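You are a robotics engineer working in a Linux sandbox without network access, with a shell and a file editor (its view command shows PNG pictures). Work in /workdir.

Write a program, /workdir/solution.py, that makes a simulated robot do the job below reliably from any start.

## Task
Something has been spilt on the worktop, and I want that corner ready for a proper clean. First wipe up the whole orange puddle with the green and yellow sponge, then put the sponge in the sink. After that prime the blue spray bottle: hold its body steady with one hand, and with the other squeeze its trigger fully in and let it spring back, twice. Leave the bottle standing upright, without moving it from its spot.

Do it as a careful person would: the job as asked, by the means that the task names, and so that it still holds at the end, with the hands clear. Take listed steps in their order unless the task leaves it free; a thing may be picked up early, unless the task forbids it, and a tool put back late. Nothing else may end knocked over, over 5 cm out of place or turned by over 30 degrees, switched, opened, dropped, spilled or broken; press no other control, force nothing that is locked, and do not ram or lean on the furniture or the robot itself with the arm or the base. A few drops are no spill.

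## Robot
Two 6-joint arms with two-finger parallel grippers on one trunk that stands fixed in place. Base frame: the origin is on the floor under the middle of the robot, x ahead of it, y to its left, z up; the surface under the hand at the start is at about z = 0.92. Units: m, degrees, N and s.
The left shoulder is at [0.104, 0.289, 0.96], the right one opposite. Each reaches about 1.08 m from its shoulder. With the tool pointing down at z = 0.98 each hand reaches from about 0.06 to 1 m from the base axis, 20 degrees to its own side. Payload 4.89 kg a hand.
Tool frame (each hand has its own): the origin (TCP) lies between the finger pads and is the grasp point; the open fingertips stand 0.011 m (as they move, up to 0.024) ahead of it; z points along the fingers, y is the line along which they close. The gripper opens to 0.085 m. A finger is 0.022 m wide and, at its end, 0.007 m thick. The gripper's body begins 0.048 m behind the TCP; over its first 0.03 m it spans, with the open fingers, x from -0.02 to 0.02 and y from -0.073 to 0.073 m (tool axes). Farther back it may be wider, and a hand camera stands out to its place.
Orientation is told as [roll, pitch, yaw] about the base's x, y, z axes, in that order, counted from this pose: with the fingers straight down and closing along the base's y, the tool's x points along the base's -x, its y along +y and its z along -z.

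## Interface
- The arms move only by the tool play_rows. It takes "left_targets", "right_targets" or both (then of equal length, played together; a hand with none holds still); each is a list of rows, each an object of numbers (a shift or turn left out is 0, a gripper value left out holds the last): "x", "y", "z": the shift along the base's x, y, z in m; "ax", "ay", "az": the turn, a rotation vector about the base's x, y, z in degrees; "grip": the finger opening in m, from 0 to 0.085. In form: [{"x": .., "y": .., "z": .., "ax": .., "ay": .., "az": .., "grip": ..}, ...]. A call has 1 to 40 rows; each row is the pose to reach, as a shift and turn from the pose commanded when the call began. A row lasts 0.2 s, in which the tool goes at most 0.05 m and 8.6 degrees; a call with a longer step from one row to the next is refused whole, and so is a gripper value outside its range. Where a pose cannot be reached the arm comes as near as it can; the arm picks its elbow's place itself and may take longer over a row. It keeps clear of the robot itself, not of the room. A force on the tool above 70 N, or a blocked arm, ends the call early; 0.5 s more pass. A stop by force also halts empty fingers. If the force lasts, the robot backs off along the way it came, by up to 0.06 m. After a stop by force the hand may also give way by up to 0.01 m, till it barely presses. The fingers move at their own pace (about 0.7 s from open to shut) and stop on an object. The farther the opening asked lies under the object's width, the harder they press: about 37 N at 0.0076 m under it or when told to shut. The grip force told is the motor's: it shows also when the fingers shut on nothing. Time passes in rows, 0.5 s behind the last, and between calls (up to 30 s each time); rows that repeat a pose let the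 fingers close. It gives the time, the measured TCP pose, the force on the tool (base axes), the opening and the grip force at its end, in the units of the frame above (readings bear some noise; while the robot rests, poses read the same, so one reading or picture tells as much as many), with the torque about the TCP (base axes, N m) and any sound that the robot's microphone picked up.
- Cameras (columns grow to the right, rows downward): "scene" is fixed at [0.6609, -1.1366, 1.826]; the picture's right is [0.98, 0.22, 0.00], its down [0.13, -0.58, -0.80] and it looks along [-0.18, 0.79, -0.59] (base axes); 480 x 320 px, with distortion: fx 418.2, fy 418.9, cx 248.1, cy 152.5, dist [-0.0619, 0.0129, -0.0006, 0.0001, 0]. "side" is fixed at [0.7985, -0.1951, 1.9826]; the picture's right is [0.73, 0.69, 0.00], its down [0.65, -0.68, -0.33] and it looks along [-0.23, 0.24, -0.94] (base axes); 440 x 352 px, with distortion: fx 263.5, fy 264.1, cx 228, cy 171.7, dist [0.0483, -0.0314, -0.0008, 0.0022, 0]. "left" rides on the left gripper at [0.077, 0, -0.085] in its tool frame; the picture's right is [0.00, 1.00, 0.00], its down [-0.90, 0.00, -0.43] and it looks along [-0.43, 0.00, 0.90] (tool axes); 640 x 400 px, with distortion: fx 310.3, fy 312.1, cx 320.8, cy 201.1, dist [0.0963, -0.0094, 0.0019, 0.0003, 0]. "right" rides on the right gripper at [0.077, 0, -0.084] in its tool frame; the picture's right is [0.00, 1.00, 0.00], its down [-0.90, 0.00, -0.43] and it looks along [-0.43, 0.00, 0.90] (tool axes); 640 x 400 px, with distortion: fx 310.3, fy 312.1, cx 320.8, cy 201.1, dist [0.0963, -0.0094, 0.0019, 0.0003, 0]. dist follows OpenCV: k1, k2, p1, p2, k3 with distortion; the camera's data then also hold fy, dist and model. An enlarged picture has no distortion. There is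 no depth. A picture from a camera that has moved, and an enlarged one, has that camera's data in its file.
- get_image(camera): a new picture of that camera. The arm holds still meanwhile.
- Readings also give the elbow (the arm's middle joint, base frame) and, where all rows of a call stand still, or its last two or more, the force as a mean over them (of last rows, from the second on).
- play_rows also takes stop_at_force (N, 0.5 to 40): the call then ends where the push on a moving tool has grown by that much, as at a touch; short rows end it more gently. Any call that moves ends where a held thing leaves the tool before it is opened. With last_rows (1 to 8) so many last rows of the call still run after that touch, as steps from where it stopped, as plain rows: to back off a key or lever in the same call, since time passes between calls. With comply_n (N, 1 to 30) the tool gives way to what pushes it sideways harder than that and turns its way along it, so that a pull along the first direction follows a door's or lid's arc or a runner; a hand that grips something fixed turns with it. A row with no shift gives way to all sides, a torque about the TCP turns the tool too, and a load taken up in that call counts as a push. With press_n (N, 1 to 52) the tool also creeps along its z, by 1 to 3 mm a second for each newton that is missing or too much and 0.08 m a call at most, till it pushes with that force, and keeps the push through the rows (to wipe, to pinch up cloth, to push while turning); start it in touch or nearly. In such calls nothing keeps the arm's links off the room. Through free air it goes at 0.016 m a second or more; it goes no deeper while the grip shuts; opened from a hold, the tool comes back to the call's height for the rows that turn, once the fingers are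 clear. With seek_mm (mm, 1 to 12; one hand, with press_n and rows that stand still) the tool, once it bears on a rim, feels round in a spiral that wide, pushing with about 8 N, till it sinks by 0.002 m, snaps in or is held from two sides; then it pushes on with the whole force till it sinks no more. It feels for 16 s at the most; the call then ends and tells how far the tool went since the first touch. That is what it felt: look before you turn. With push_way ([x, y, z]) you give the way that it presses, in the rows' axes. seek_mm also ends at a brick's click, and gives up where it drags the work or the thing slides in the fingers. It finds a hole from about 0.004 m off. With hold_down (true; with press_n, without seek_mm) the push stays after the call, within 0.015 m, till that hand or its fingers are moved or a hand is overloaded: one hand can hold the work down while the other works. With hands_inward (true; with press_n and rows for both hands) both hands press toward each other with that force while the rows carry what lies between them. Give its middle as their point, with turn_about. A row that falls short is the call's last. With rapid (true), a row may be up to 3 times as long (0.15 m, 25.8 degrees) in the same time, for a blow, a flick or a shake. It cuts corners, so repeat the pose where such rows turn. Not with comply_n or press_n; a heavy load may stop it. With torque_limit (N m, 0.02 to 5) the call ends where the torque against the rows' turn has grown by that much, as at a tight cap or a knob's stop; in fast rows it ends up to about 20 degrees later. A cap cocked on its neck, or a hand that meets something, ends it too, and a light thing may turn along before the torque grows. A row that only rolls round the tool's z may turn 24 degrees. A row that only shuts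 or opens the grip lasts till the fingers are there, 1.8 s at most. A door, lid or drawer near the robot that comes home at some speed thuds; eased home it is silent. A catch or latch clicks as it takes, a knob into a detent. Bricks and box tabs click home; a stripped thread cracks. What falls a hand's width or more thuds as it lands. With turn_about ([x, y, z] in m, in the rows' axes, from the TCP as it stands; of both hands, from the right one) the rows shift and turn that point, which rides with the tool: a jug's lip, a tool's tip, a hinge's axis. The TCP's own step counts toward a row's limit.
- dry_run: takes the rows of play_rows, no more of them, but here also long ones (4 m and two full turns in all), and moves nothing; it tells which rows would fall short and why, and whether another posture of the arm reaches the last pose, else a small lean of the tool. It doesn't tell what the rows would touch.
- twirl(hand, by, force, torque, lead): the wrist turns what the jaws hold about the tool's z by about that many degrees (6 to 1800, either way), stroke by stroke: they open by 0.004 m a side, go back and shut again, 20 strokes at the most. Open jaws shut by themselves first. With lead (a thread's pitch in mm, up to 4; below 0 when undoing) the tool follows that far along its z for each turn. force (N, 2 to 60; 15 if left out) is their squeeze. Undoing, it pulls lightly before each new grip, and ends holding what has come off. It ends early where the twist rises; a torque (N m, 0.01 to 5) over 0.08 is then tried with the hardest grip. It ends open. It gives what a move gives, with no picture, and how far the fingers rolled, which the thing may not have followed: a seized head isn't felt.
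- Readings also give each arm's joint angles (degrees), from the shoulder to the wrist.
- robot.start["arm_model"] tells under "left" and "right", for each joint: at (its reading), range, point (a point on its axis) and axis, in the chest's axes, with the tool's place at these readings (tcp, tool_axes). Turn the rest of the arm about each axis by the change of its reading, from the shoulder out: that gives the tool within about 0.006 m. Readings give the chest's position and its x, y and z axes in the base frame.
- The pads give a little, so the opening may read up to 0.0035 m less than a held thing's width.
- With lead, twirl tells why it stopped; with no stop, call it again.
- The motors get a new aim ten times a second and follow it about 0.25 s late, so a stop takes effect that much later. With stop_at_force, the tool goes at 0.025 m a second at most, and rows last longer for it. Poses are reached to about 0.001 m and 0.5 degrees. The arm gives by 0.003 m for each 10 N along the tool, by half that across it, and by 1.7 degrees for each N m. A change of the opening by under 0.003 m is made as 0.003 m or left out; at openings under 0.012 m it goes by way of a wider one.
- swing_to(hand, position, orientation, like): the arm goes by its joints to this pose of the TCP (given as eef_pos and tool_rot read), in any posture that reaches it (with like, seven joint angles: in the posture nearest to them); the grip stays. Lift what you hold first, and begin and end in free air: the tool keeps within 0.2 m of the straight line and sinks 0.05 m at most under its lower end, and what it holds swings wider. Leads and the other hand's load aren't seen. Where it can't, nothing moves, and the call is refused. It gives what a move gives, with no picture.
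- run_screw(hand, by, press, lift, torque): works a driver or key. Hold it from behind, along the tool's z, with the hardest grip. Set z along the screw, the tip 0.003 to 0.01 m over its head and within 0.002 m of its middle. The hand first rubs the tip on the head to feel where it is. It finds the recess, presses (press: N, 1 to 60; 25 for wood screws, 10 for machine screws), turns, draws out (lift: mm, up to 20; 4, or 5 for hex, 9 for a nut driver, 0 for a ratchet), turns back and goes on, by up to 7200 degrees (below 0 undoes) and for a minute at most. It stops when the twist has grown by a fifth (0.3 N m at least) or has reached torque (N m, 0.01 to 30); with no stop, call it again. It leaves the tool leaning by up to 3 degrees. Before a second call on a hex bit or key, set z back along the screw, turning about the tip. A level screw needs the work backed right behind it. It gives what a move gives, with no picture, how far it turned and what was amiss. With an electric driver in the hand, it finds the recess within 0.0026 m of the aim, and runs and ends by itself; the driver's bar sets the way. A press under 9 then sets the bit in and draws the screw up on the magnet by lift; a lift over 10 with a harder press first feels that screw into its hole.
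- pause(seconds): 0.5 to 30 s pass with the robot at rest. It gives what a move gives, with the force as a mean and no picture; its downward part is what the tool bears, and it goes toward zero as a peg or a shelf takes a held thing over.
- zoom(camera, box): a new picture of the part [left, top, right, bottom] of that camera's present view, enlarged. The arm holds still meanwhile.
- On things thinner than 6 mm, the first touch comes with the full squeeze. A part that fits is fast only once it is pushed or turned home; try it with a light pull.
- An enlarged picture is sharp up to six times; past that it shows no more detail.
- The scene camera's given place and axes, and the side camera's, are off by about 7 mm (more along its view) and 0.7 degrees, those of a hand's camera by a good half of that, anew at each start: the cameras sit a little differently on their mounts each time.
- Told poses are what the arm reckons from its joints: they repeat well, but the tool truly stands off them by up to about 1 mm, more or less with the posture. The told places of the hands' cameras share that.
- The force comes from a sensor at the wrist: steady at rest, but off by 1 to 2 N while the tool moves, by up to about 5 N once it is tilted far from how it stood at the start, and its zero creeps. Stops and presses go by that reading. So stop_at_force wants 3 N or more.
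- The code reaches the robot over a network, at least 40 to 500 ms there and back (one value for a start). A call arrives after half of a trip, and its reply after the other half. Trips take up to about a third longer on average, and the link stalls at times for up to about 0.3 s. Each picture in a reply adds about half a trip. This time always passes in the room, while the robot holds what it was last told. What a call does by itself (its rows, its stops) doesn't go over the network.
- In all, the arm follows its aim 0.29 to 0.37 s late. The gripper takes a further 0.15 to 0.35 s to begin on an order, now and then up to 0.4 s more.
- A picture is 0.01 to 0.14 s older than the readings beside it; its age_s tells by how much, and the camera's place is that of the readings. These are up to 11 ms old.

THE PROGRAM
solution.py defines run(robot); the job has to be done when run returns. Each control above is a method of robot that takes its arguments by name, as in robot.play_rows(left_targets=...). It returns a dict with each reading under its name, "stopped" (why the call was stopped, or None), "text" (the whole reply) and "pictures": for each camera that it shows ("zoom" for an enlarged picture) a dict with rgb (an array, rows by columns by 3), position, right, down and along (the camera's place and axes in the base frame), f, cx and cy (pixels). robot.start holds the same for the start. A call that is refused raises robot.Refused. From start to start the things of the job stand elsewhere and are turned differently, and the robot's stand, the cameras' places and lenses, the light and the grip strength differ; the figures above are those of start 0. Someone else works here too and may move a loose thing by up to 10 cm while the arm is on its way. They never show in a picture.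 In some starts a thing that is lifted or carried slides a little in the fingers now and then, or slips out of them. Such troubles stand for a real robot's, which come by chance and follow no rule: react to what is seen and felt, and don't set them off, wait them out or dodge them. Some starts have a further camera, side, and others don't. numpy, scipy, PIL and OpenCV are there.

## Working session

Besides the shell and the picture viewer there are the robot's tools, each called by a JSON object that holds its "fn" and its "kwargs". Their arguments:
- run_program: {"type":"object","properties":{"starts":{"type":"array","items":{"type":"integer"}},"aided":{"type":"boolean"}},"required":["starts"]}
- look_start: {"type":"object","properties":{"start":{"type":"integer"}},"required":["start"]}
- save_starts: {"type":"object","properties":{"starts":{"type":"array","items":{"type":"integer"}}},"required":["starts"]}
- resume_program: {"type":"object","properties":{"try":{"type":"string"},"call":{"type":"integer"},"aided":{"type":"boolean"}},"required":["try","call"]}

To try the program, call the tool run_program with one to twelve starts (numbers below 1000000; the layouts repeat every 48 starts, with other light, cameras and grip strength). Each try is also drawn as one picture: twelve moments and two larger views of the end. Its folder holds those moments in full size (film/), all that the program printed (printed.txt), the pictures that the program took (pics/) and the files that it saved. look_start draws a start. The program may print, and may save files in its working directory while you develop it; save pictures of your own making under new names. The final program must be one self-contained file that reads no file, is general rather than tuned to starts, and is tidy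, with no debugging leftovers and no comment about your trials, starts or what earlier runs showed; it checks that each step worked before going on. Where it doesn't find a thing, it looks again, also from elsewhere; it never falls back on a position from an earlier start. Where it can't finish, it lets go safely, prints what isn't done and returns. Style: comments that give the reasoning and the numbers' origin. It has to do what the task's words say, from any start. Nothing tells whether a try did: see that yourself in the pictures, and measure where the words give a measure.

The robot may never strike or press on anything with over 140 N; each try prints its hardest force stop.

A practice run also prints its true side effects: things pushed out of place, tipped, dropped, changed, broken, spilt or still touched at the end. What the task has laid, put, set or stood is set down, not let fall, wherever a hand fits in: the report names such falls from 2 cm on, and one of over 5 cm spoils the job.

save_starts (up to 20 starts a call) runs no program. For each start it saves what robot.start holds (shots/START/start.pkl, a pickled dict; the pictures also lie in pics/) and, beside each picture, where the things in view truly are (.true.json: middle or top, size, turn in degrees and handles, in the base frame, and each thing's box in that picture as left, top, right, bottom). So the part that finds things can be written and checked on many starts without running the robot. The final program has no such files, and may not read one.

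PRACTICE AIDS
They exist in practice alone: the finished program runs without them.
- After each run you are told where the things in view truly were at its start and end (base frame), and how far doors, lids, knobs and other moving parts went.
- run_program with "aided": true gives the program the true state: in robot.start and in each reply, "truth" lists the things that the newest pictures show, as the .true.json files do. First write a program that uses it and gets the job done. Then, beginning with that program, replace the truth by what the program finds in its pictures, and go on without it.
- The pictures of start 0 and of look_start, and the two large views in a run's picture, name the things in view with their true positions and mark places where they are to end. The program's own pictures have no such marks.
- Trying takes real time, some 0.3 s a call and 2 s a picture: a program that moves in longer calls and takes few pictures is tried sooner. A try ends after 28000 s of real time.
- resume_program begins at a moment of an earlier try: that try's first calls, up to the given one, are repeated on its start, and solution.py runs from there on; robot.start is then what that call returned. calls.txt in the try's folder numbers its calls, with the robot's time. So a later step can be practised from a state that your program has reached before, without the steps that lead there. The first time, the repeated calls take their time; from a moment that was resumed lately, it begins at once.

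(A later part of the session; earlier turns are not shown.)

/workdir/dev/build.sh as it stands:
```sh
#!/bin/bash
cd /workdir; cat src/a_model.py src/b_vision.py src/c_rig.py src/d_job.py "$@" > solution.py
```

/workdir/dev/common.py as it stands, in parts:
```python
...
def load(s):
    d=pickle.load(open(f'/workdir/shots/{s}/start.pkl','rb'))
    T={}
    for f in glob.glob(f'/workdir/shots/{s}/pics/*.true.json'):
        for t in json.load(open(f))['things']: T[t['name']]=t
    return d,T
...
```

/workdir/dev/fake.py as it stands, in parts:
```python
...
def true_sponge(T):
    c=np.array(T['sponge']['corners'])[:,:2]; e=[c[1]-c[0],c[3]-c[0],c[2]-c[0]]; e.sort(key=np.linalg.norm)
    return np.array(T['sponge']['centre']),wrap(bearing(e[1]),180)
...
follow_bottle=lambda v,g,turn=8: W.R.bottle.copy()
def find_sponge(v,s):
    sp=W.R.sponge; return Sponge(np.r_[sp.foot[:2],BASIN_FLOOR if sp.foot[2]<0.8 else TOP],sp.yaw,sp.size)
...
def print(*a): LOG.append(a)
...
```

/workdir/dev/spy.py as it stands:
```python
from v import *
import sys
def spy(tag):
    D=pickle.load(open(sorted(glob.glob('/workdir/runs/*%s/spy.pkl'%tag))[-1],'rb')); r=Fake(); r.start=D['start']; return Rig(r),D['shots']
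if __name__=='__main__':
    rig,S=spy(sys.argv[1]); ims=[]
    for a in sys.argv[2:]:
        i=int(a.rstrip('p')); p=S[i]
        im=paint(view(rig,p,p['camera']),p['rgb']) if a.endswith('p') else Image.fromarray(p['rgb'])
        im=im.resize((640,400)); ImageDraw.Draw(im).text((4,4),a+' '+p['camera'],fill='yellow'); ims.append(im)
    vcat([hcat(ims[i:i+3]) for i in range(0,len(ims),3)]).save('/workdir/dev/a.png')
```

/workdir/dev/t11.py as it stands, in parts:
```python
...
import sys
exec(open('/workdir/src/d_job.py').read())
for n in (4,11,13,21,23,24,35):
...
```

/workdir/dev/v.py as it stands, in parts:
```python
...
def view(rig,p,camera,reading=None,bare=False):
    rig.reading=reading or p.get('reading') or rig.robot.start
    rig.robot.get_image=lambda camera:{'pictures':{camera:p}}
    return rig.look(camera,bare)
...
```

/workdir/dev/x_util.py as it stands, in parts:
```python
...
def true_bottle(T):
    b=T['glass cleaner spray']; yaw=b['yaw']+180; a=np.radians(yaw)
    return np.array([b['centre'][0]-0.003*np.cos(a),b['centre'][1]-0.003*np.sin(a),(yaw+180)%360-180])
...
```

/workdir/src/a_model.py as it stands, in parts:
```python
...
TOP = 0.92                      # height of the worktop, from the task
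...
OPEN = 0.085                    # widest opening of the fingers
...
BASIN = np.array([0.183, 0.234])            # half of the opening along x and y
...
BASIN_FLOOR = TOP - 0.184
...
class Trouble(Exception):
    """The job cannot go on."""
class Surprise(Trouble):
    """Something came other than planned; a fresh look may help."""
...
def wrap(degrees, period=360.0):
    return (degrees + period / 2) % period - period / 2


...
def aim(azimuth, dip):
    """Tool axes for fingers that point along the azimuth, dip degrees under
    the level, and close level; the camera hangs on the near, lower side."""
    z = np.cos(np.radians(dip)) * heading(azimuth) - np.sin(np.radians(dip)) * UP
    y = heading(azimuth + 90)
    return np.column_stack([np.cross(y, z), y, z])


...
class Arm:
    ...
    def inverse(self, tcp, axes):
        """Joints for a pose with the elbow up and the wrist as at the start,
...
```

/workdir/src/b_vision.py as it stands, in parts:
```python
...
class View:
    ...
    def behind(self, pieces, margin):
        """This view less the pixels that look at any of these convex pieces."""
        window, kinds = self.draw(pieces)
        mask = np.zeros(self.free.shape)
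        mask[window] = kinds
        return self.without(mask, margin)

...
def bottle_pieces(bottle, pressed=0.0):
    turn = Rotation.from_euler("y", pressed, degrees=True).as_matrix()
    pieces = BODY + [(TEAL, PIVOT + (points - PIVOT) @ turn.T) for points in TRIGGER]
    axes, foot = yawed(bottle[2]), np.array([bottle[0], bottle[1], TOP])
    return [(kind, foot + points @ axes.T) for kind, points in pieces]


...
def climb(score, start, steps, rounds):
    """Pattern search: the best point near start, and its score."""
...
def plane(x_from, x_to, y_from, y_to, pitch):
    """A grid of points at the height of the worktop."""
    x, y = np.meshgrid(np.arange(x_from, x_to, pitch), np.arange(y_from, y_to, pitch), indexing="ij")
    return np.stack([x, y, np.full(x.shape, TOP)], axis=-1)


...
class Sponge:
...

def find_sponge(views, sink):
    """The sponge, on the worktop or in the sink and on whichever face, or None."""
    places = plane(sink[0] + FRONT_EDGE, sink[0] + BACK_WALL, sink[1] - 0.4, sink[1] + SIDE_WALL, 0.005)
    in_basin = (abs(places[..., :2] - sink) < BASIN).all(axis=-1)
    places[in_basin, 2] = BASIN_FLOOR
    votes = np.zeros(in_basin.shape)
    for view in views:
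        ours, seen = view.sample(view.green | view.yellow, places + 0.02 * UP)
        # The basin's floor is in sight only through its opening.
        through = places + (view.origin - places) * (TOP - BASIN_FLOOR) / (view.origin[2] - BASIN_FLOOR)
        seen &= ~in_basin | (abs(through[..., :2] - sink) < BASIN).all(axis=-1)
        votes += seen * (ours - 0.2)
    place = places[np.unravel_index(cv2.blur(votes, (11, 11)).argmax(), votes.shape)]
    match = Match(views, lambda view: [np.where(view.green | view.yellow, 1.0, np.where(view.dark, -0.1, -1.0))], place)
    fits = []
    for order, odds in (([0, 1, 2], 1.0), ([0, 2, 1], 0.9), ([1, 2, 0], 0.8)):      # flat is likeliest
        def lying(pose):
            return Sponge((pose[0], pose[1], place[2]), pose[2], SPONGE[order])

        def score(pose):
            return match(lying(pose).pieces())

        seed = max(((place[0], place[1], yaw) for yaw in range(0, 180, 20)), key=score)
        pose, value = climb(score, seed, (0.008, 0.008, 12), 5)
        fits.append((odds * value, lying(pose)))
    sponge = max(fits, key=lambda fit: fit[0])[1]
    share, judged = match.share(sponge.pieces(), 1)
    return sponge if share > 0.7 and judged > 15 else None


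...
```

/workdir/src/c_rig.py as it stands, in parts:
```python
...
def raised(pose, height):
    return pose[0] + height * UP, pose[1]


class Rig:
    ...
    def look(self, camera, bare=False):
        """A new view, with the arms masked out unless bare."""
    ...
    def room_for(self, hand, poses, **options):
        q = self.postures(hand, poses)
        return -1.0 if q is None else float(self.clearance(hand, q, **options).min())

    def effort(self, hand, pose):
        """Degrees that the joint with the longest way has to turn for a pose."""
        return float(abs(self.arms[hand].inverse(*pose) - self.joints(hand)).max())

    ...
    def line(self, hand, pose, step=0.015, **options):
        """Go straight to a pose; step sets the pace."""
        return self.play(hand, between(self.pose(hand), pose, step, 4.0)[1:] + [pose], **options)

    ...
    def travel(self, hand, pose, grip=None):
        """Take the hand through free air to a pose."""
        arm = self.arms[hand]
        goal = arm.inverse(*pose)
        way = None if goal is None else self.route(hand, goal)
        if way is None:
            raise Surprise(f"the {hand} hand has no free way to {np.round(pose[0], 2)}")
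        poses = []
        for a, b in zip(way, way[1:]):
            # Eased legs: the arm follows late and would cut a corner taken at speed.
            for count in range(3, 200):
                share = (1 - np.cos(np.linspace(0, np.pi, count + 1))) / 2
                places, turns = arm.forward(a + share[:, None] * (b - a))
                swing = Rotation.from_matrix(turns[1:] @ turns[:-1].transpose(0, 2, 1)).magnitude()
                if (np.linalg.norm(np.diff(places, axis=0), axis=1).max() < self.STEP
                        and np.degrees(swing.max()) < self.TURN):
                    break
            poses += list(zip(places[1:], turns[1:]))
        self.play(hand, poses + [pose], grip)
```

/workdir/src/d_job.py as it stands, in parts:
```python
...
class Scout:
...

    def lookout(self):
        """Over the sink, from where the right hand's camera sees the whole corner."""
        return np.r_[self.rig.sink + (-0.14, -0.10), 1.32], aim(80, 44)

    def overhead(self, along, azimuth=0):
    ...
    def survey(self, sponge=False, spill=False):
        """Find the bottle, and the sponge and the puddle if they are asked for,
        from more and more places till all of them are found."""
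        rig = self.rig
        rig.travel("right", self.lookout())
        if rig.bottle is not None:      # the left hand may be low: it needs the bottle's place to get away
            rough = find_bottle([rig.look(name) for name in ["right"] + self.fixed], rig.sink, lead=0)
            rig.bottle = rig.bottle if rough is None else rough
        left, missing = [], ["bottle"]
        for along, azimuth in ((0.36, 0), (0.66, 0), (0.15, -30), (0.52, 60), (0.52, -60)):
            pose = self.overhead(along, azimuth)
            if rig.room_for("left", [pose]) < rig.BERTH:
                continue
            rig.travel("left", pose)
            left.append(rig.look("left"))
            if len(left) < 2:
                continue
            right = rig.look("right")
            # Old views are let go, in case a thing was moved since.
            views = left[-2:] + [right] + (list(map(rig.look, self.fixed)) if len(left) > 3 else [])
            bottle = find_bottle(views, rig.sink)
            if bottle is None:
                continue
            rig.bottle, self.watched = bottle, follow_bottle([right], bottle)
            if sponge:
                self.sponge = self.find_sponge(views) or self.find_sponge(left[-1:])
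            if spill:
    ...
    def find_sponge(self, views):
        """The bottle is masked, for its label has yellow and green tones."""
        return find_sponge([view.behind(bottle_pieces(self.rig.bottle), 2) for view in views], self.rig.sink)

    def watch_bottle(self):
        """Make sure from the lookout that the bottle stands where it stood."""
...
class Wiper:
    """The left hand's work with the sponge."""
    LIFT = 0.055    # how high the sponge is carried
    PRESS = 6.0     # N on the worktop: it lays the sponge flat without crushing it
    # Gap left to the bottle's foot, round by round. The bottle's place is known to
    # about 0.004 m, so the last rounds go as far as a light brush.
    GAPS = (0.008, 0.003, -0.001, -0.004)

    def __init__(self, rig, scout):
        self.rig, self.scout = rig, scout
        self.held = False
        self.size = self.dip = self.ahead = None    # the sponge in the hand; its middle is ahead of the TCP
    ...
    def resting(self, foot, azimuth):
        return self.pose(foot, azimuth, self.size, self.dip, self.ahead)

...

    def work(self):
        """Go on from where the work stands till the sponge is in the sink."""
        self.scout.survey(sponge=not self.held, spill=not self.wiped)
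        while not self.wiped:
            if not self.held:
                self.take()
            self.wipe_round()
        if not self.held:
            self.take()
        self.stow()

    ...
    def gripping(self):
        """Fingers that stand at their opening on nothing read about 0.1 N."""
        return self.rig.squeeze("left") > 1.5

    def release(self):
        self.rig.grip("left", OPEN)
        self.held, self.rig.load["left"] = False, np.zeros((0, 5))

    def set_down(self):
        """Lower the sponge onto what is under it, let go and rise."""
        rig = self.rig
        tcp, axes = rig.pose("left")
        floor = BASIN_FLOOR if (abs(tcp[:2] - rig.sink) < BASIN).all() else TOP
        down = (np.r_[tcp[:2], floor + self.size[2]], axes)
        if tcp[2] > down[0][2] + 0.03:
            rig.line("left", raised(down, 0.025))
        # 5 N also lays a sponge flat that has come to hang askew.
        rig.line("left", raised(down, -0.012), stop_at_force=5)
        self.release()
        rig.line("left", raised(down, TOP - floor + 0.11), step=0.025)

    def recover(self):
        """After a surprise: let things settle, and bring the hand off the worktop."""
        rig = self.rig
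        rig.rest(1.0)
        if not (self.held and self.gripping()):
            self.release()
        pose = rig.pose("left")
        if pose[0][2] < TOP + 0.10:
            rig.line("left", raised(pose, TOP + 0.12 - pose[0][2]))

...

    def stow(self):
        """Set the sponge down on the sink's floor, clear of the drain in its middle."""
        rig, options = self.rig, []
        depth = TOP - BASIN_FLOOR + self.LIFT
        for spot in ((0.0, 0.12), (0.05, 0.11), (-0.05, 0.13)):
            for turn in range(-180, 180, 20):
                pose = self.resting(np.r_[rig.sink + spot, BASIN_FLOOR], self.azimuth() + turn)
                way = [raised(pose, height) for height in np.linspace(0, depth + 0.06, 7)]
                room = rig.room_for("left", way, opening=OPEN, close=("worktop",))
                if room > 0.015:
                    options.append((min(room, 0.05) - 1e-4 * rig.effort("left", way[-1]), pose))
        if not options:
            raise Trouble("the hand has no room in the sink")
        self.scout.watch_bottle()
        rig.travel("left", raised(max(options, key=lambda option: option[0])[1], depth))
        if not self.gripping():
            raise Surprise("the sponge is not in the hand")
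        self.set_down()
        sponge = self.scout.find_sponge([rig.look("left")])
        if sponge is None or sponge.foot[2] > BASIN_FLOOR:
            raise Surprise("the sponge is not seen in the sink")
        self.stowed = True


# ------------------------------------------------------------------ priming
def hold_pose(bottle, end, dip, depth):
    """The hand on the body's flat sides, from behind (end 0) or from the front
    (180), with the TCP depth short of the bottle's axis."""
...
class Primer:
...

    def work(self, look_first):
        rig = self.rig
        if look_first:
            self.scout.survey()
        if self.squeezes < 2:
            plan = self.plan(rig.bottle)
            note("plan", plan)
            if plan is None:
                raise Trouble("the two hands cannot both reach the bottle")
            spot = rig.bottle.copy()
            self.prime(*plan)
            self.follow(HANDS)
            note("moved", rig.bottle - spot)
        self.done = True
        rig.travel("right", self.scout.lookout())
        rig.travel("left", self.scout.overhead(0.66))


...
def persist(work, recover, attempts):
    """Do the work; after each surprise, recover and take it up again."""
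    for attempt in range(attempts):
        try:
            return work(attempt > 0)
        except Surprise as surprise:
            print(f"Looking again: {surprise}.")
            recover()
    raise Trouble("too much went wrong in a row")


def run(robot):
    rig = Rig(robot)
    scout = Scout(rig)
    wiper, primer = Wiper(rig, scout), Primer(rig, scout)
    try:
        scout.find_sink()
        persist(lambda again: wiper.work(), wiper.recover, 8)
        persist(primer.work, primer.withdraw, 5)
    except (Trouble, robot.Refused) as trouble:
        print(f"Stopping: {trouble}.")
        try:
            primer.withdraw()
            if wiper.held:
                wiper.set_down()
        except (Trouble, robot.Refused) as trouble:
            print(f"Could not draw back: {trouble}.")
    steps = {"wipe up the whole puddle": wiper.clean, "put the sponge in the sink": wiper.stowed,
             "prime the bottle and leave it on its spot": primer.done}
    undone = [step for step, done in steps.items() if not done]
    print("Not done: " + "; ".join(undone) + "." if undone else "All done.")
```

```bash
cd /workdir && python3 - <<'EOF'
def sub(f,a,b,n=1):
    s=open(f).read(); assert s.count(a)>=1,(f,a); open(f,'w').write(s.replace(a,b,n))
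B='src/b_vision.py'
sub(B,'''def find_sponge(views, sink):
    """The sponge, on the worktop or in the sink and on whichever face, or None."""''','''def find_sponge(views, sink, last=None):
    """The sponge, on the worktop or in the sink and on whichever face, or None.
    The search also starts from where it was last, as from close by little of it shows."""''')
sub(B,'''        seed = max(((place[0], place[1], yaw) for yaw in range(0, 180, 20)), key=score)
        pose, value = climb(score, seed, (0.008, 0.008, 12), 5)
        fits.append((odds * value, lying(pose)))
''','''        seeds = sorted(((place[0], place[1], yaw) for yaw in range(0, 180, 30)), key=score)[-3:]
        seeds += [] if last is None else [(last.foot[0], last.foot[1], last.yaw)]
        rough = max((climb(score, seed, (0.008, 0.008, 12), 2) for seed in seeds), key=lambda fit: fit[1])[0]
        pose, value = climb(score, rough, (0.004, 0.004, 6), 4)
        fits.append((odds * value, lying(pose)))
''')
D='src/d_job.py'
sub(D,'''        return find_sponge([view.behind(bottle_pieces(self.rig.bottle), 2) for view in views], self.rig.sink)''',
'''        views = [view.behind(bottle_pieces(self.rig.bottle), 2) for view in views]
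        return find_sponge(views, self.rig.sink, self.sponge)''')
EOF
cd dev; cat > t12.py <<'EOF'
from spy import *
for tag in ('009_start0','009_start14'):
    rig,S=spy(tag); last=None
    for i,p in enumerate(S):
        if p['camera']!='left': continue
        T={t['name']:t for t in p['truth']}
        if 'sponge' not in T: continue
        r=p['reading']
        if r['left_finger_gap']<0.08 or r['left_eef_pos'][2]>1.2: continue
        d,T0=load(int(tag.split('start')[1])); sink=np.array(T0['sink']['top'][:2])
        c,y=true_sponge(T); v=view(rig,p,'left').behind(bottle_pieces(true_bottle(T0)),2); t=time.time()
        out=[]
        for l in (None,last):
            s=find_sponge([v],sink,l); out.append(None if s is None else (((s.foot-c)[:2]*1000).round().tolist(),round(wrap(s.yaw-y,180)),s.size[2]))
        last=s or last
        print(tag,i,round(r['left_eef_pos'][2],3),*out,round(time.time()-t,2))
EOF
OMP_NUM_THREADS=1 python3 t12.py
```

```text
009_start0 5 1.061 ([-1.0, 1.0], 0, np.float64(0.032)) ([-1.0, 1.0], 0, np.float64(0.032)) 0.23
009_start0 7 0.991 ([-0.0, 2.0], 0, np.float64(0.032)) ([0.0, 1.0], 0, np.float64(0.032)) 0.37
009_start0 8 0.951 ([0.0, 1.0], 0, np.float64(0.032)) ([0.0, 1.0], 0, np.float64(0.032)) 0.61
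009_start0 10 1.061 ([1.0, 1.0], 0, np.float64(0.032)) ([1.0, 1.0], 0, np.float64(0.032)) 0.36
009_start0 12 1.06 ([1.0, 0.0], -1, np.float64(0.032)) ([1.0, 1.0], 0, np.float64(0.032)) 0.27
009_start0 14 0.991 ([1.0, 0.0], -1, np.float64(0.032)) ([1.0, 1.0], -1, np.float64(0.032)) 0.44
009_start0 15 0.951 ([1.0, 1.0], -1, np.float64(0.032)) ([0.0, 2.0], -1, np.float64(0.032)) 0.55
009_start0 17 1.061 ([-0.0, -0.0], -1, np.float64(0.032)) ([0.0, -0.0], 0, np.float64(0.032)) 0.31
009_start0 25 1.061 ([1.0, 0.0], -1, np.float64(0.032)) ([-0.0, 1.0], 0, np.float64(0.032)) 0.26
009_start0 27 0.991 ([-1.0, 2.0], -1, np.float64(0.032)) ([1.0, 1.0], -1, np.float64(0.032)) 0.41
009_start0 28 0.951 ([0.0, 1.0], -1, np.float64(0.032)) ([1.0, 1.0], -1, np.float64(0.032)) 0.5
009_start0 30 1.061 ([0.0, 0.0], 0, np.float64(0.032)) ([1.0, 1.0], -1, np.float64(0.032)) 0.32
009_start0 32 1.061 ([1.0, 0.0], 0, np.float64(0.032)) ([1.0, 1.0], 0, np.float64(0.032)) 0.3
009_start0 34 0.991 ([-0.0, 1.0], 0, np.float64(0.032)) ([0.0, 1.0], 0, np.float64(0.032)) 0.38
009_start0 35 0.951 ([0.0, 1.0], -1, np.float64(0.032)) ([1.0, 1.0], -1, np.float64(0.032)) 0.47
009_start0 37 1.061 ([0.0, 1.0], 0, np.float64(0.032)) ([0.0, -0.0], -1, np.float64(0.032)) 0.32
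009_start0 45 1.061 ([1.0, 0.0], 0, np.float64(0.032)) ([1.0, -0.0], -1, np.float64(0.032)) 0.28
009_start0 47 0.991 ([1.0, 0.0], -1, np.float64(0.032)) ([1.0, 1.0], -1, np.float64(0.032)) 0.48
009_start0 48 0.951 ([1.0, 1.0], 0, np.float64(0.032)) ([1.0, 1.0], -1, np.float64(0.032)) 0.6
009_start0 50 1.061 ([0.0, 0.0], 1, np.float64(0.032)) ([0.0, -0.0], -1, np.float64(0.032)) 0.32
009_start0 52 1.061 ([1.0, 0.0], -1, np.float64(0.032)) ([0.0, 2.0], 1, np.float64(0.032)) 0.26
009_start0 54 0.991 ([-0.0, 2.0], 0, np.float64(0.032)) ([-0.0, 2.0], 0, np.float64(0.032)) 0.45
009_start0 55 0.95 ([1.0, 1.0], 0, np.float64(0.032)) ([0.0, 2.0], 0, np.float64(0.032)) 0.5
009_start0 57 1.062 ([0.0, -0.0], 0, np.float64(0.032)) ([0.0, -0.0], -1, np.float64(0.032)) 0.32
009_start0 65 1.062 ([1.0, 0.0], 0, np.float64(0.032)) ([-1.0, 2.0], 0, np.float64(0.032)) 0.26
009_start0 67 0.99 ([1.0, 0.0], 0, np.float64(0.032)) ([-1.0, 2.0], 0, np.float64(0.032)) 0.41
009_start0 68 0.951 ([-0.0, 1.0], 0, np.float64(0.032)) ([-0.0, 1.0], 0, np.float64(0.032)) 0.52
009_start0 70 1.061 ([0.0, 0.0], -1, np.float64(0.032)) ([0.0, 1.0], -1, np.float64(0.032)) 0.3
009_start0 72 1.061 ([1.0, 0.0], 0, np.float64(0.032)) ([0.0, 1.0], 0, np.float64(0.032)) 0.24
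009_start0 74 0.991 ([0.0, 1.0], -1, np.float64(0.032)) ([0.0, 1.0], 0, np.float64(0.032)) 0.35
009_start0 75 0.951 ([0.0, 1.0], -1, np.float64(0.032)) ([1.0, 1.0], -1, np.float64(0.032)) 0.43
009_start0 77 1.06 ([0.0, 0.0], 0, np.float64(0.032)) ([1.0, -0.0], 1, np.float64(0.032)) 0.29
009_start0 85 1.061 ([-1.0, 1.0], 0, np.float64(0.032)) ([1.0, -0.0], -1, np.float64(0.032)) 0.23
009_start0 87 0.991 ([1.0, 0.0], -1, np.float64(0.032)) ([1.0, 1.0], -1, np.float64(0.032)) 0.38
009_start0 88 0.952 ([1.0, 1.0], 0, np.float64(0.032)) ([1.0, 1.0], 0, np.float64(0.032)) 0.5
009_start0 90 1.06 ([0.0, 1.0], 2, np.float64(0.032)) ([0.0, 0.0], 0, np.float64(0.032)) 0.34
009_start0 92 1.061 ([0.0, 1.0], 1, np.float64(0.032)) ([1.0, 0.0], -1, np.float64(0.032)) 0.29
009_start0 94 0.991 ([1.0, 0.0], -1, np.float64(0.032)) ([1.0, 0.0], -1, np.float64(0.032)) 0.4
009_start0 95 0.951 ([1.0, 1.0], -1, np.float64(0.032)) ([1.0, 1.0], -1, np.float64(0.032)) 0.49
009_start0 97 1.061 ([0.0, 0.0], 0, np.float64(0.032)) ([0.0, 0.0], 0, np.float64(0.032)) 0.33
009_start0 105 1.061 ([-0.0, 1.0], 0, np.float64(0.032)) ([1.0, 0.0], -1, np.float64(0.032)) 0.29
009_start0 107 0.991 ([1.0, 0.0], -1, np.float64(0.032)) ([-0.0, 1.0], -1, np.float64(0.032)) 0.42
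009_start0 108 0.951 ([0.0, 1.0], -1, np.float64(0.032)) ([0.0, 1.0], -1, np.float64(0.032)) 0.52
009_start0 110 1.061 ([0.0, 0.0], 0, np.float64(0.032)) ([-1.0, -1.0], 0, np.float64(0.032)) 0.33
009_start0 112 1.061 ([1.0, 0.0], 0, np.float64(0.032)) ([1.0, 0.0], 0, np.float64(0.032)) 0.29
009_start0 114 0.99 ([0.0, 1.0], -1, np.float64(0.032)) ([2.0, 0.0], -1, np.float64(0.032)) 0.36
009_start0 115 0.952 ([-0.0, 2.0], -1, np.float64(0.032)) ([0.0, 2.0], -1, np.float64(0.032)) 0.54
009_start0 117 1.061 ([0.0, 0.0], -1, np.float64(0.032)) ([0.0, -0.0], -1, np.float64(0.032)) 0.35
009_start0 125 1.061 ([1.0, 0.0], -1, np.float64(0.032)) ([-1.0, 2.0], 1, np.float64(0.032)) 0.28
009_start0 127 0.991 ([0.0, 1.0], -1, np.float64(0.032)) ([1.0, 1.0], -1, np.float64(0.032)) 0.41
009_start0 128 0.951 ([0.0, 1.0], 0, np.float64(0.032)) ([1.0, 1.0], 0, np.float64(0.032)) 0.51
009_start0 130 1.062 ([0.0, 0.0], -1, np.float64(0.032)) ([0.0, 1.0], 0, np.float64(0.032)) 0.32
009_start0 132 1.061 ([-0.0, 1.0], 0, np.float64(0.032)) ([0.0, 1.0], 0, np.float64(0.032)) 0.27
009_start0 134 0.991 ([-0.0, 1.0], -1, np.float64(0.032)) ([0.0, 1.0], -1, np.float64(0.032)) 0.36
009_start0 135 0.951 ([1.0, 1.0], -1, np.float64(0.032)) ([1.0, 2.0], 0, np.float64(0.032)) 0.53
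009_start0 137 1.062 ([0.0, 0.0], 0, np.float64(0.032)) ([0.0, 0.0], 0, np.float64(0.032)) 0.31
009_start0 145 1.062 ([1.0, 0.0], 0, np.float64(0.032)) ([1.0, 0.0], 0, np.float64(0.032)) 0.25
009_start0 147 0.99 ([0.0, 1.0], 0, np.float64(0.032)) ([1.0, 0.0], 0, np.float64(0.032)) 0.41
009_start0 148 0.951 ([-0.0, 2.0], -1, np.float64(0.032)) ([-0.0, 2.0], -1, np.float64(0.032)) 0.48
009_start0 154 1.062 ([0.0, 2.0], 1, np.float64(0.032)) ([0.0, 2.0], 1, np.float64(0.032)) 0.22
009_start0 156 1.148 None None 0.1
009_start0 165 1.147 None None 0.15
009_start0 174 1.148 None None 0.1
009_start0 183 1.147 None None 0.14
009_start0 192 1.054 None None 0.23
009_start0 194 1.054 None None 0.25
009_start0 196 1.035 None None 0.13
009_start0 204 1.054 None None 0.13
009_start14 5 1.061 ([0.0, 0.0], 1, np.float64(0.032)) ([0.0, 0.0], 1, np.float64(0.032)) 0.47
009_start14 7 0.991 ([-1.0, 0.0], 1, np.float64(0.032)) ([-1.0, 0.0], 1, np.float64(0.032)) 0.57
009_start14 8 0.951 ([4.0, 11.0], -26, np.float64(0.032)) ([-2.0, -0.0], 1, np.float64(0.032)) 0.52
009_start14 10 1.061 ([-0.0, 2.0], 2, np.float64(0.032)) ([-0.0, 2.0], 2, np.float64(0.032)) 0.42
009_start14 12 1.06 ([0.0, 0.0], 1, np.float64(0.032)) ([0.0, 0.0], 1, np.float64(0.032)) 0.47
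009_start14 14 0.992 ([-1.0, 1.0], 1, np.float64(0.032)) ([-1.0, 1.0], 1, np.float64(0.032)) 0.58
009_start14 15 0.951 ([7.0, -8.0], 26, np.float64(0.032)) ([-2.0, -1.0], 1, np.float64(0.032)) 0.6
009_start14 17 1.061 ([-2.0, 2.0], 0, np.float64(0.032)) ([-2.0, 2.0], 0, np.float64(0.032)) 0.48
009_start14 25 1.061 ([-1.0, -1.0], 1, np.float64(0.032)) ([-1.0, -1.0], 1, np.float64(0.032)) 0.49
009_start14 27 0.991 ([-0.0, -0.0], -1, np.float64(0.032)) ([-0.0, 0.0], 0, np.float64(0.032)) 0.55
009_start14 28 0.951 None ([-1.0, 0.0], -1, np.float64(0.032)) 0.62
009_start14 36 1.061 ([-1.0, 0.0], 1, np.float64(0.032)) ([-1.0, 0.0], 1, np.float64(0.032)) 0.43
009_start14 38 0.991 ([-0.0, 0.0], 0, np.float64(0.032)) ([-0.0, 0.0], 0, np.float64(0.032)) 0.46
009_start14 39 0.951 ([8.0, -9.0], 28, np.float64(0.032)) ([-1.0, 0.0], -1, np.float64(0.032)) 0.54
009_start14 47 1.062 ([-0.0, 1.0], 1, np.float64(0.032)) ([-0.0, 1.0], 1, np.float64(0.032)) 0.4
009_start14 49 0.991 ([-1.0, 0.0], -1, np.float64(0.032)) ([-1.0, -0.0], 1, np.float64(0.032)) 0.5
009_start14 50 0.951 ([7.0, -8.0], 27, np.float64(0.032)) ([-1.0, 0.0], -1, np.float64(0.032)) 0.63
009_start14 58 1.061 ([-1.0, 0.0], 1, np.float64(0.032)) ([1.0, 0.0], -1, np.float64(0.032)) 0.47
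009_start14 60 0.99 ([-1.0, 1.0], 1, np.float64(0.032)) ([-1.0, 1.0], 1, np.float64(0.032)) 0.5
009_start14 61 0.951 ([7.0, -8.0], 28, np.float64(0.032)) ([-1.0, 0.0], 0, np.float64(0.032)) 0.6
009_start14 63 1.061 ([0.0, 1.0], 1, np.float64(0.032)) ([0.0, 1.0], 1, np.float64(0.032)) 0.41
009_start14 65 1.061 ([0.0, -0.0], -1, np.float64(0.032)) ([0.0, -0.0], -1, np.float64(0.032)) 0.42
009_start14 67 0.991 ([-1.0, 0.0], 1, np.float64(0.032)) ([-0.0, 1.0], -1, np.float64(0.032)) 0.5
009_start14 68 0.951 ([0.0, 6.0], -10, np.float64(0.032)) ([-1.0, 1.0], -2, np.float64(0.032)) 0.56
009_start14 70 1.062 ([-2.0, 1.0], 0, np.float64(0.032)) ([-2.0, 1.0], 0, np.float64(0.032)) 0.42
009_start14 78 1.061 ([-2.0, 1.0], 1, np.float64(0.032)) ([-1.0, 0.0], 0, np.float64(0.032)) 0.47
009_start14 80 0.99 ([-1.0, 0.0], -1, np.float64(0.032)) ([-1.0, 1.0], 0, np.float64(0.032)) 0.53
009_start14 81 0.951 ([8.0, -9.0], 28, np.float64(0.032)) ([-1.0, 0.0], 0, np.float64(0.032)) 0.65
009_start14 89 1.06 ([0.0, 0.0], 1, np.float64(0.032)) ([0.0, 0.0], 1, np.float64(0.032)) 0.43
009_start14 91 0.992 ([-1.0, 1.0], 1, np.float64(0.032)) ([-1.0, 1.0], 1, np.float64(0.032)) 0.57
009_start14 92 0.951 None ([-1.0, -0.0], 1, np.float64(0.032)) 0.61
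009_start14 100 1.061 ([0.0, -0.0], 1, np.float64(0.032)) ([-1.0, -0.0], 1, np.float64(0.032)) 0.45
009_start14 102 0.99 ([-1.0, 0.0], 0, np.float64(0.032)) ([-1.0, 1.0], 1, np.float64(0.032)) 0.54
009_start14 103 0.951 None ([-2.0, -0.0], 1, np.float64(0.032)) 0.54
009_start14 105 1.061 ([0.0, 1.0], 2, np.float64(0.032)) ([0.0, 1.0], 2, np.float64(0.032)) 0.39
009_start14 107 1.062 ([0.0, 0.0], 1, np.float64(0.032)) ([0.0, 0.0], 1, np.float64(0.032)) 0.47
009_start14 109 0.99 ([-1.0, 1.0], 0, np.float64(0.032)) ([-1.0, 1.0], 0, np.float64(0.032)) 0.52
009_start14 110 0.951 ([7.0, -1.0], 67, np.float64(0.032)) ([-1.0, 1.0], 1, np.float64(0.032)) 0.57
009_start14 112 1.061 ([-2.0, 2.0], 0, np.float64(0.032)) ([-2.0, 2.0], 0, np.float64(0.032)) 0.5
```

```bash
cd /workdir && python3 - <<'EOF'
def sub(f,a,b,n=1):
    s=open(f).read(); assert s.count(a)>=1,(f,a); open(f,'w').write(s.replace(a,b,n))
def cut(f,a,b,new):
    s=open(f).read(); i=s.index(a); j=s.index(b,i); open(f,'w').write(s[:i]+new+s[j:])
D='src/d_job.py'
sub(D,'''    def lookout(self):
        """Over the sink, from where the right hand's camera sees the whole corner."""
        return np.r_[self.rig.sink + (-0.14, -0.10), 1.32], aim(80, 44)
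''','''    def lookout(self, along=-0.10):
        """Over the sink, from where the right hand's camera sees the whole corner."""
        return np.r_[self.rig.sink + (-0.14, along), 1.32], aim(80, 44)
''')
sub(D,'''        rig.travel("right", self.lookout())
        if rig.bottle is not None:''','''        if rig.room_for("right", [self.lookout()]) > rig.BERTH:
            rig.travel("right", self.lookout())
        if rig.bottle is not None:''')
sub(D,'''            right = rig.look("right")
            # Old''','''            rig.travel("right", self.lookout())
            right = rig.look("right")
            # Old''')
cut(D,'    def stow(self):','\n\n# ------------------------------------------------------------------ priming','''    def choose_bed(self):
        """The hand's pose with the sponge on the sink's floor. To get past a bottle
        by the rim, the hand may lean so that one end of the sponge lands first."""
        rig, options = self.rig, []
        spots = plane(-0.08, 0.081, -0.16, 0.161, 0.04).reshape(-1, 3)[:, :2]
        for lean in (0, -12, 12):
            for spot in spots:
                for azimuth in range(0, 360, 20):
                    foot = np.r_[rig.sink + spot, BASIN_FLOOR + self.size[0] / 2 * np.sin(np.radians(abs(lean)))]
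                    tcp, axes = self.resting(foot, azimuth)
                    turn = Rotation.from_rotvec(lean * axes[:, 1], degrees=True).as_matrix()
                    pose = foot + turn @ (tcp - foot), turn @ axes
                    room = rig.room_for("left", [raised(pose, h) for h in np.linspace(0, self.DEPTH + 0.03, 6)],
                                        opening=OPEN, close=("worktop",), alone=True)
                    if room > 0.012:
                        dislike = 5e-5 * rig.effort("left", pose) + 0.04 * abs(spot[1] - 0.12) + 5e-4 * abs(lean)
                        options.append((min(room, 0.04) - dislike, pose))
            if any(score > 0.022 for score, _ in options):
                break
        if not options:
            raise Trouble("the hand has no room in the sink")
        return max(options, key=lambda option: option[0])[1]

    def stow(self):
        """Set the sponge down on the sink's floor and see that it lies there."""
        rig, scout = self.rig, self.scout
        bed = self.choose_bed()
        scout.watch_bottle()
        rig.travel("right", scout.lookout(-0.42))
        rig.travel("left", raised(bed, self.DEPTH))
        if not self.gripping():
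            raise Surprise("the sponge is not in the hand")
        self.set_down()
        scout.sponge = scout.find_sponge([rig.look("left")])
        if scout.sponge is None or scout.sponge.foot[2] > BASIN_FLOOR:
            raise Surprise("the sponge is not seen in the sink")
        self.stowed = True
''')
sub(D,'''    PRESS = 6.0 ''','''    DEPTH = TOP - BASIN_FLOOR + LIFT
    PRESS = 6.0 ''')
cut(D,'    def set_down(self):','    def recover(self):','''    def set_down(self):
        """Lower the sponge onto what is under it, let go and rise."""
        rig = self.rig
        tcp, axes = rig.pose("left")
        floor = BASIN_FLOOR if (abs(tcp[:2] - rig.sink) < BASIN).all() else TOP
        load = rig.load["left"]
        down = raised((tcp, axes), floor - (tcp[2] + load[:, :3] @ axes[2] - load[:, 3]).min())
        if tcp[2] > down[0][2] + 0.03:
            rig.line("left", raised(down, 0.025))
        # 5 N also lays a sponge flat that has come to hang askew.
        rig.line("left", raised(down, -0.012), stop_at_force=5)
        self.release()
        rig.line("left", raised(down, TOP - floor + self.LIFT + 0.03), step=0.025)

''')
sub(D,'''    def work(self, look_first):
        rig = self.rig
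        if look_first:
            self.scout.survey()
''','''    def work(self):
        rig = self.rig
        self.scout.survey()
''')
sub(D,'''    for attempt in range(attempts):
        try:
            return work(attempt > 0)''','''    for _ in range(attempts):
        try:
            return work()''')
sub(D,'persist(lambda again: wiper.work(), wiper.recover, 8)','persist(wiper.work, wiper.recover, 8)')
C='src/c_rig.py'
sub(C,'''        goal = arm.inverse(*pose)
        way = None''','''        goal = arm.inverse(*pose)
        if goal is not None and grip is None and self.effort(hand, pose) < 1:
            return
        way = None''')
EOF
cd dev && sed -i 's/^def find_sponge(v,s):/def find_sponge(v,s,last=None):/' fake.py && (OMP_NUM_THREADS=1 python3 fake.py 0 $(seq 0 23) > f0a.txt & OMP_NUM_THREADS=1 python3 fake.py 0 $(seq 24 38) $(seq 40 47) > f0b.txt; wait); cat f0a.txt f0b.txt | cut -c1-200
```

```text
0 | 0 | t145 pics36 strokes2 left0.0% minb0.011 high0.21 far0.000 cpu8 | plan ('left', (180, 30, 0.032), (-90, 0, 20)) | All done.
1 | 0 | t145 pics36 strokes2 left0.0% minb0.010 high0.13 far0.000 cpu5 | plan ('right', (0, 40, 0.022), (-90, 0, 20)) | All done.
2 | 0 | t 97 pics21 strokes2 left0.0% minb0.039 high0.14 far0.000 cpu5 | plan None | Stopping: the two hands cannot both reach the bottle. | Not done: prime the bottle and leave it on its spot.
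3 | 0 | t163 pics36 strokes2 left0.0% minb0.011 high0.20 far0.000 cpu6 | plan ('left', (0, 24, 0.022), (-90, 0, 30)) | All done.
4 | 0 | t166 pics37 strokes3 left0.0% minb0.012 high0.23 far0.000 cpu8 | plan ('right', (0, 24, 0.022), (-90, 0, 20)) | All done.
5 | 0 | t160 pics36 strokes2 left0.0% minb0.012 high0.18 far0.000 cpu5 | plan ('left', (180, 24, 0.022), (-90, 0, 10)) | All done.
6 | 0 | t164 pics37 strokes3 left0.0% minb0.011 high0.26 far0.000 cpu7 | plan ('right', (0, 24, 0.022), (-90, 0, 20)) | All done.
7 | 0 | t171 pics36 strokes2 left0.0% minb0.012 high0.12 far0.000 cpu7 | plan ('right', (0, 24, 0.022), (90, 0, 20)) | All done.
8 | 0 | t145 pics36 strokes2 left0.0% minb0.012 high0.14 far0.000 cpu5 | plan ('right', (180, 24, 0.042), (90, 0, 20)) | All done.
9 | 0 | t155 pics36 strokes2 left0.0% minb0.012 high0.17 far0.000 cpu5 | plan ('left', (0, 24, 0.022), (-90, 0, 20)) | All done.
10 | 0 | t143 pics35 strokes2 left0.0% minb0.012 high0.23 far0.000 cpu7 | plan ('right', (0, 24, 0.022), (-90, 0, 20)) | All done.
11 | 0 | t146 pics36 strokes2 left0.0% minb0.012 high0.24 far0.000 cpu7 | plan ('right', (180, 24, 0.022), (90, 0, 20)) | All done.
12 | 0 | t159 pics37 strokes2 left0.0% minb0.006 high0.13 far0.000 cpu5 | plan ('right', (0, 24, 0.022), (90, 0, 40)) | All done.
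13 | 0 | t148 pics36 strokes2 left0.0% minb0.012 high0.18 far0.000 cpu8 | plan ('right', (0, 24, 0.022), (-90, 0, 20)) | All done.
14 | 0 | t273 pics47 strokes9 left0.0% minb-0.005 high0.12 far0.000 cpu11 | plan ('right', (180, 24, 0.022), (-90, -10, 40)) | All done.
15 | 0 | t143 pics36 strokes2 left0.0% minb0.004 high0.12 far0.000 cpu5 | plan ('left', (180, 24, 0.022), (-90, -10, 20)) | All done.
16 | 0 | t146 pics36 strokes2 left0.0% minb0.006 high0.15 far0.000 cpu5 | plan ('left', (0, 24, 0.022), (90, 0, 40)) | All done.
17 | 0 | t170 pics36 strokes2 left0.0% minb0.012 high0.12 far0.000 cpu7 | plan ('right', (0, 24, 0.022), (-90, 0, 20)) | All done.
18 | 0 | t164 pics37 strokes2 left0.0% minb0.012 high0.34 far0.000 cpu6 | plan ('left', (180, 24, 0.022), (-90, 0, 10)) | All done.
19 | 0 | t147 pics36 strokes2 left0.0% minb0.012 high0.13 far0.000 cpu5 | plan ('right', (180, 24, 0.022), (90, 0, 10)) | All done.
20 | 0 | t159 pics36 strokes2 left0.0% minb0.012 high0.15 far0.000 cpu5 | plan ('left', (180, 24, 0.022), (-90, 0, 10)) | All done.
21 | 0 | t153 pics37 strokes2 left0.0% minb0.012 high0.12 far0.000 cpu6 | plan ('left', (0, 24, 0.022), (-90, 0, 20)) | All done.
22 | 0 | t150 pics36 strokes2 left0.0% minb0.010 high0.14 far0.000 cpu5 | plan ('right', (180, 24, 0.022), (90, 0, 20)) | All done.
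23 | 0 | t156 pics36 strokes2 left0.0% minb0.012 high0.39 far0.000 cpu6 | plan ('right', (0, 24, 0.022), (-90, 0, 20)) | All done.
24 | 0 | t147 pics36 strokes2 left0.0% minb0.012 high0.15 far0.000 cpu6 | plan ('left', (0, 24, 0.022), (90, 0, 20)) | All done.
25 | 0 | t160 pics43 strokes2 left0.0% minb0.007 high0.40 far0.000 cpu10 | Looking again: the left hand has no free way to [0.55 0.51 1.01]. | plan ('left', (0, 30, 0.022), (90, 0, 20)) | All done.
26 | 0 | t145 pics36 strokes2 left0.0% minb0.012 high0.22 far0.000 cpu8 | plan ('right', (180, 24, 0.022), (90, 0, 20)) | All done.
27 | 0 | t163 pics37 strokes3 left0.0% minb0.012 high0.15 far0.000 cpu6 | plan ('right', (0, 24, 0.022), (-90, 0, 20)) | All done.
28 | 0 | t147 pics36 strokes2 left0.0% minb0.012 high0.14 far0.000 cpu5 | plan ('right', (0, 24, 0.022), (-90, 0, 20)) | All done.
29 | 0 | t150 pics36 strokes2 left0.0% minb0.012 high0.25 far0.000 cpu5 | plan ('left', (0, 24, 0.022), (90, 0, 20)) | All done.
30 | 0 | t166 pics37 strokes3 left0.0% minb0.006 high0.12 far0.000 cpu6 | plan ('left', (0, 40, 0.032), (-90, 0, 20)) | All done.
31 | 0 | t 90 pics21 strokes2 left0.0% minb0.087 high0.13 far0.000 cpu4 | plan None | Stopping: the two hands cannot both reach the bottle. | Not done: prime the bottle and leave it on its spot.
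32 | 0 | t155 pics36 strokes2 left0.0% minb-0.003 high0.33 far0.000 cpu7 | plan ('left', (0, 24, 0.022), (-90, -20, 20)) | All done.
33 | 0 | t153 pics36 strokes2 left0.0% minb0.011 high0.24 far0.000 cpu7 | plan ('left', (0, 30, 0.022), (90, 0, 30)) | All done.
34 | 0 | t 91 pics22 strokes2 left0.0% minb0.029 high0.15 far0.000 cpu5 | plan None | Stopping: the two hands cannot both reach the bottle. | Not done: prime the bottle and leave it on its spot.
35 | 0 | t143 pics36 strokes2 left0.0% minb0.012 high0.39 far0.000 cpu7 | plan ('left', (0, 24, 0.022), (90, 0, 20)) | All done.
36 | 0 | t112 pics22 strokes3 left0.0% minb0.010 high0.12 far0.000 cpu5 | plan None | Stopping: the two hands cannot both reach the bottle. | Not done: prime the bottle and leave it on its spot.
37 | 0 | t145 pics36 strokes2 left0.0% minb0.012 high0.17 far0.000 cpu6 | plan ('right', (180, 24, 0.022), (90, 0, 20)) | All done.
38 | 0 | t148 pics36 strokes2 left0.0% minb0.012 high0.12 far0.000 cpu5 | plan ('left', (180, 24, 0.022), (-90, 0, 10)) | All done.
40 | 0 | t162 pics37 strokes3 left0.0% minb0.010 high0.16 far0.000 cpu6 | plan ('left', (180, 24, 0.022), (-90, 0, 10)) | All done.
41 | 0 | t159 pics43 strokes2 left0.0% minb0.012 high0.41 far0.000 cpu8 | Looking again: the left hand has no free way to [0.52 0.48 1.01]. | plan ('right', (0, 24, 0.022), (-90, 0, 20)) | All done.
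42 | 0 | t148 pics37 strokes2 left0.0% minb0.012 high0.16 far0.000 cpu6 | plan ('right', (180, 24, 0.022), (90, 0, 20)) | All done.
43 | 0 | t144 pics36 strokes2 left0.0% minb0.012 high0.14 far0.000 cpu5 | plan ('right', (180, 24, 0.022), (90, 0, 20)) | All done.
44 | 0 | t160 pics36 strokes2 left0.0% minb0.012 high0.16 far0.000 cpu6 | plan ('right', (180, 24, 0.022), (90, 0, 20)) | All done.
45 | 0 | t171 pics37 strokes3 left0.0% minb0.015 high0.16 far0.000 cpu5 | plan ('left', (0, 50, 0.042), (-90, 0, 20)) | All done.
46 | 0 | t145 pics36 strokes2 left0.0% minb0.012 high0.15 far0.000 cpu6 | plan ('left', (180, 24, 0.022), (-90, 0, 10)) | All done.
47 | 0 | t147 pics36 strokes2 left0.0% minb0.004 high0.24 far0.000 cpu7 | plan ('right', (180, 24, 0.022), (90, 10, 20)) | All done.
```

```bash
cd /workdir && dev/build.sh dev/x_log.py
```

```text
(no output)
```

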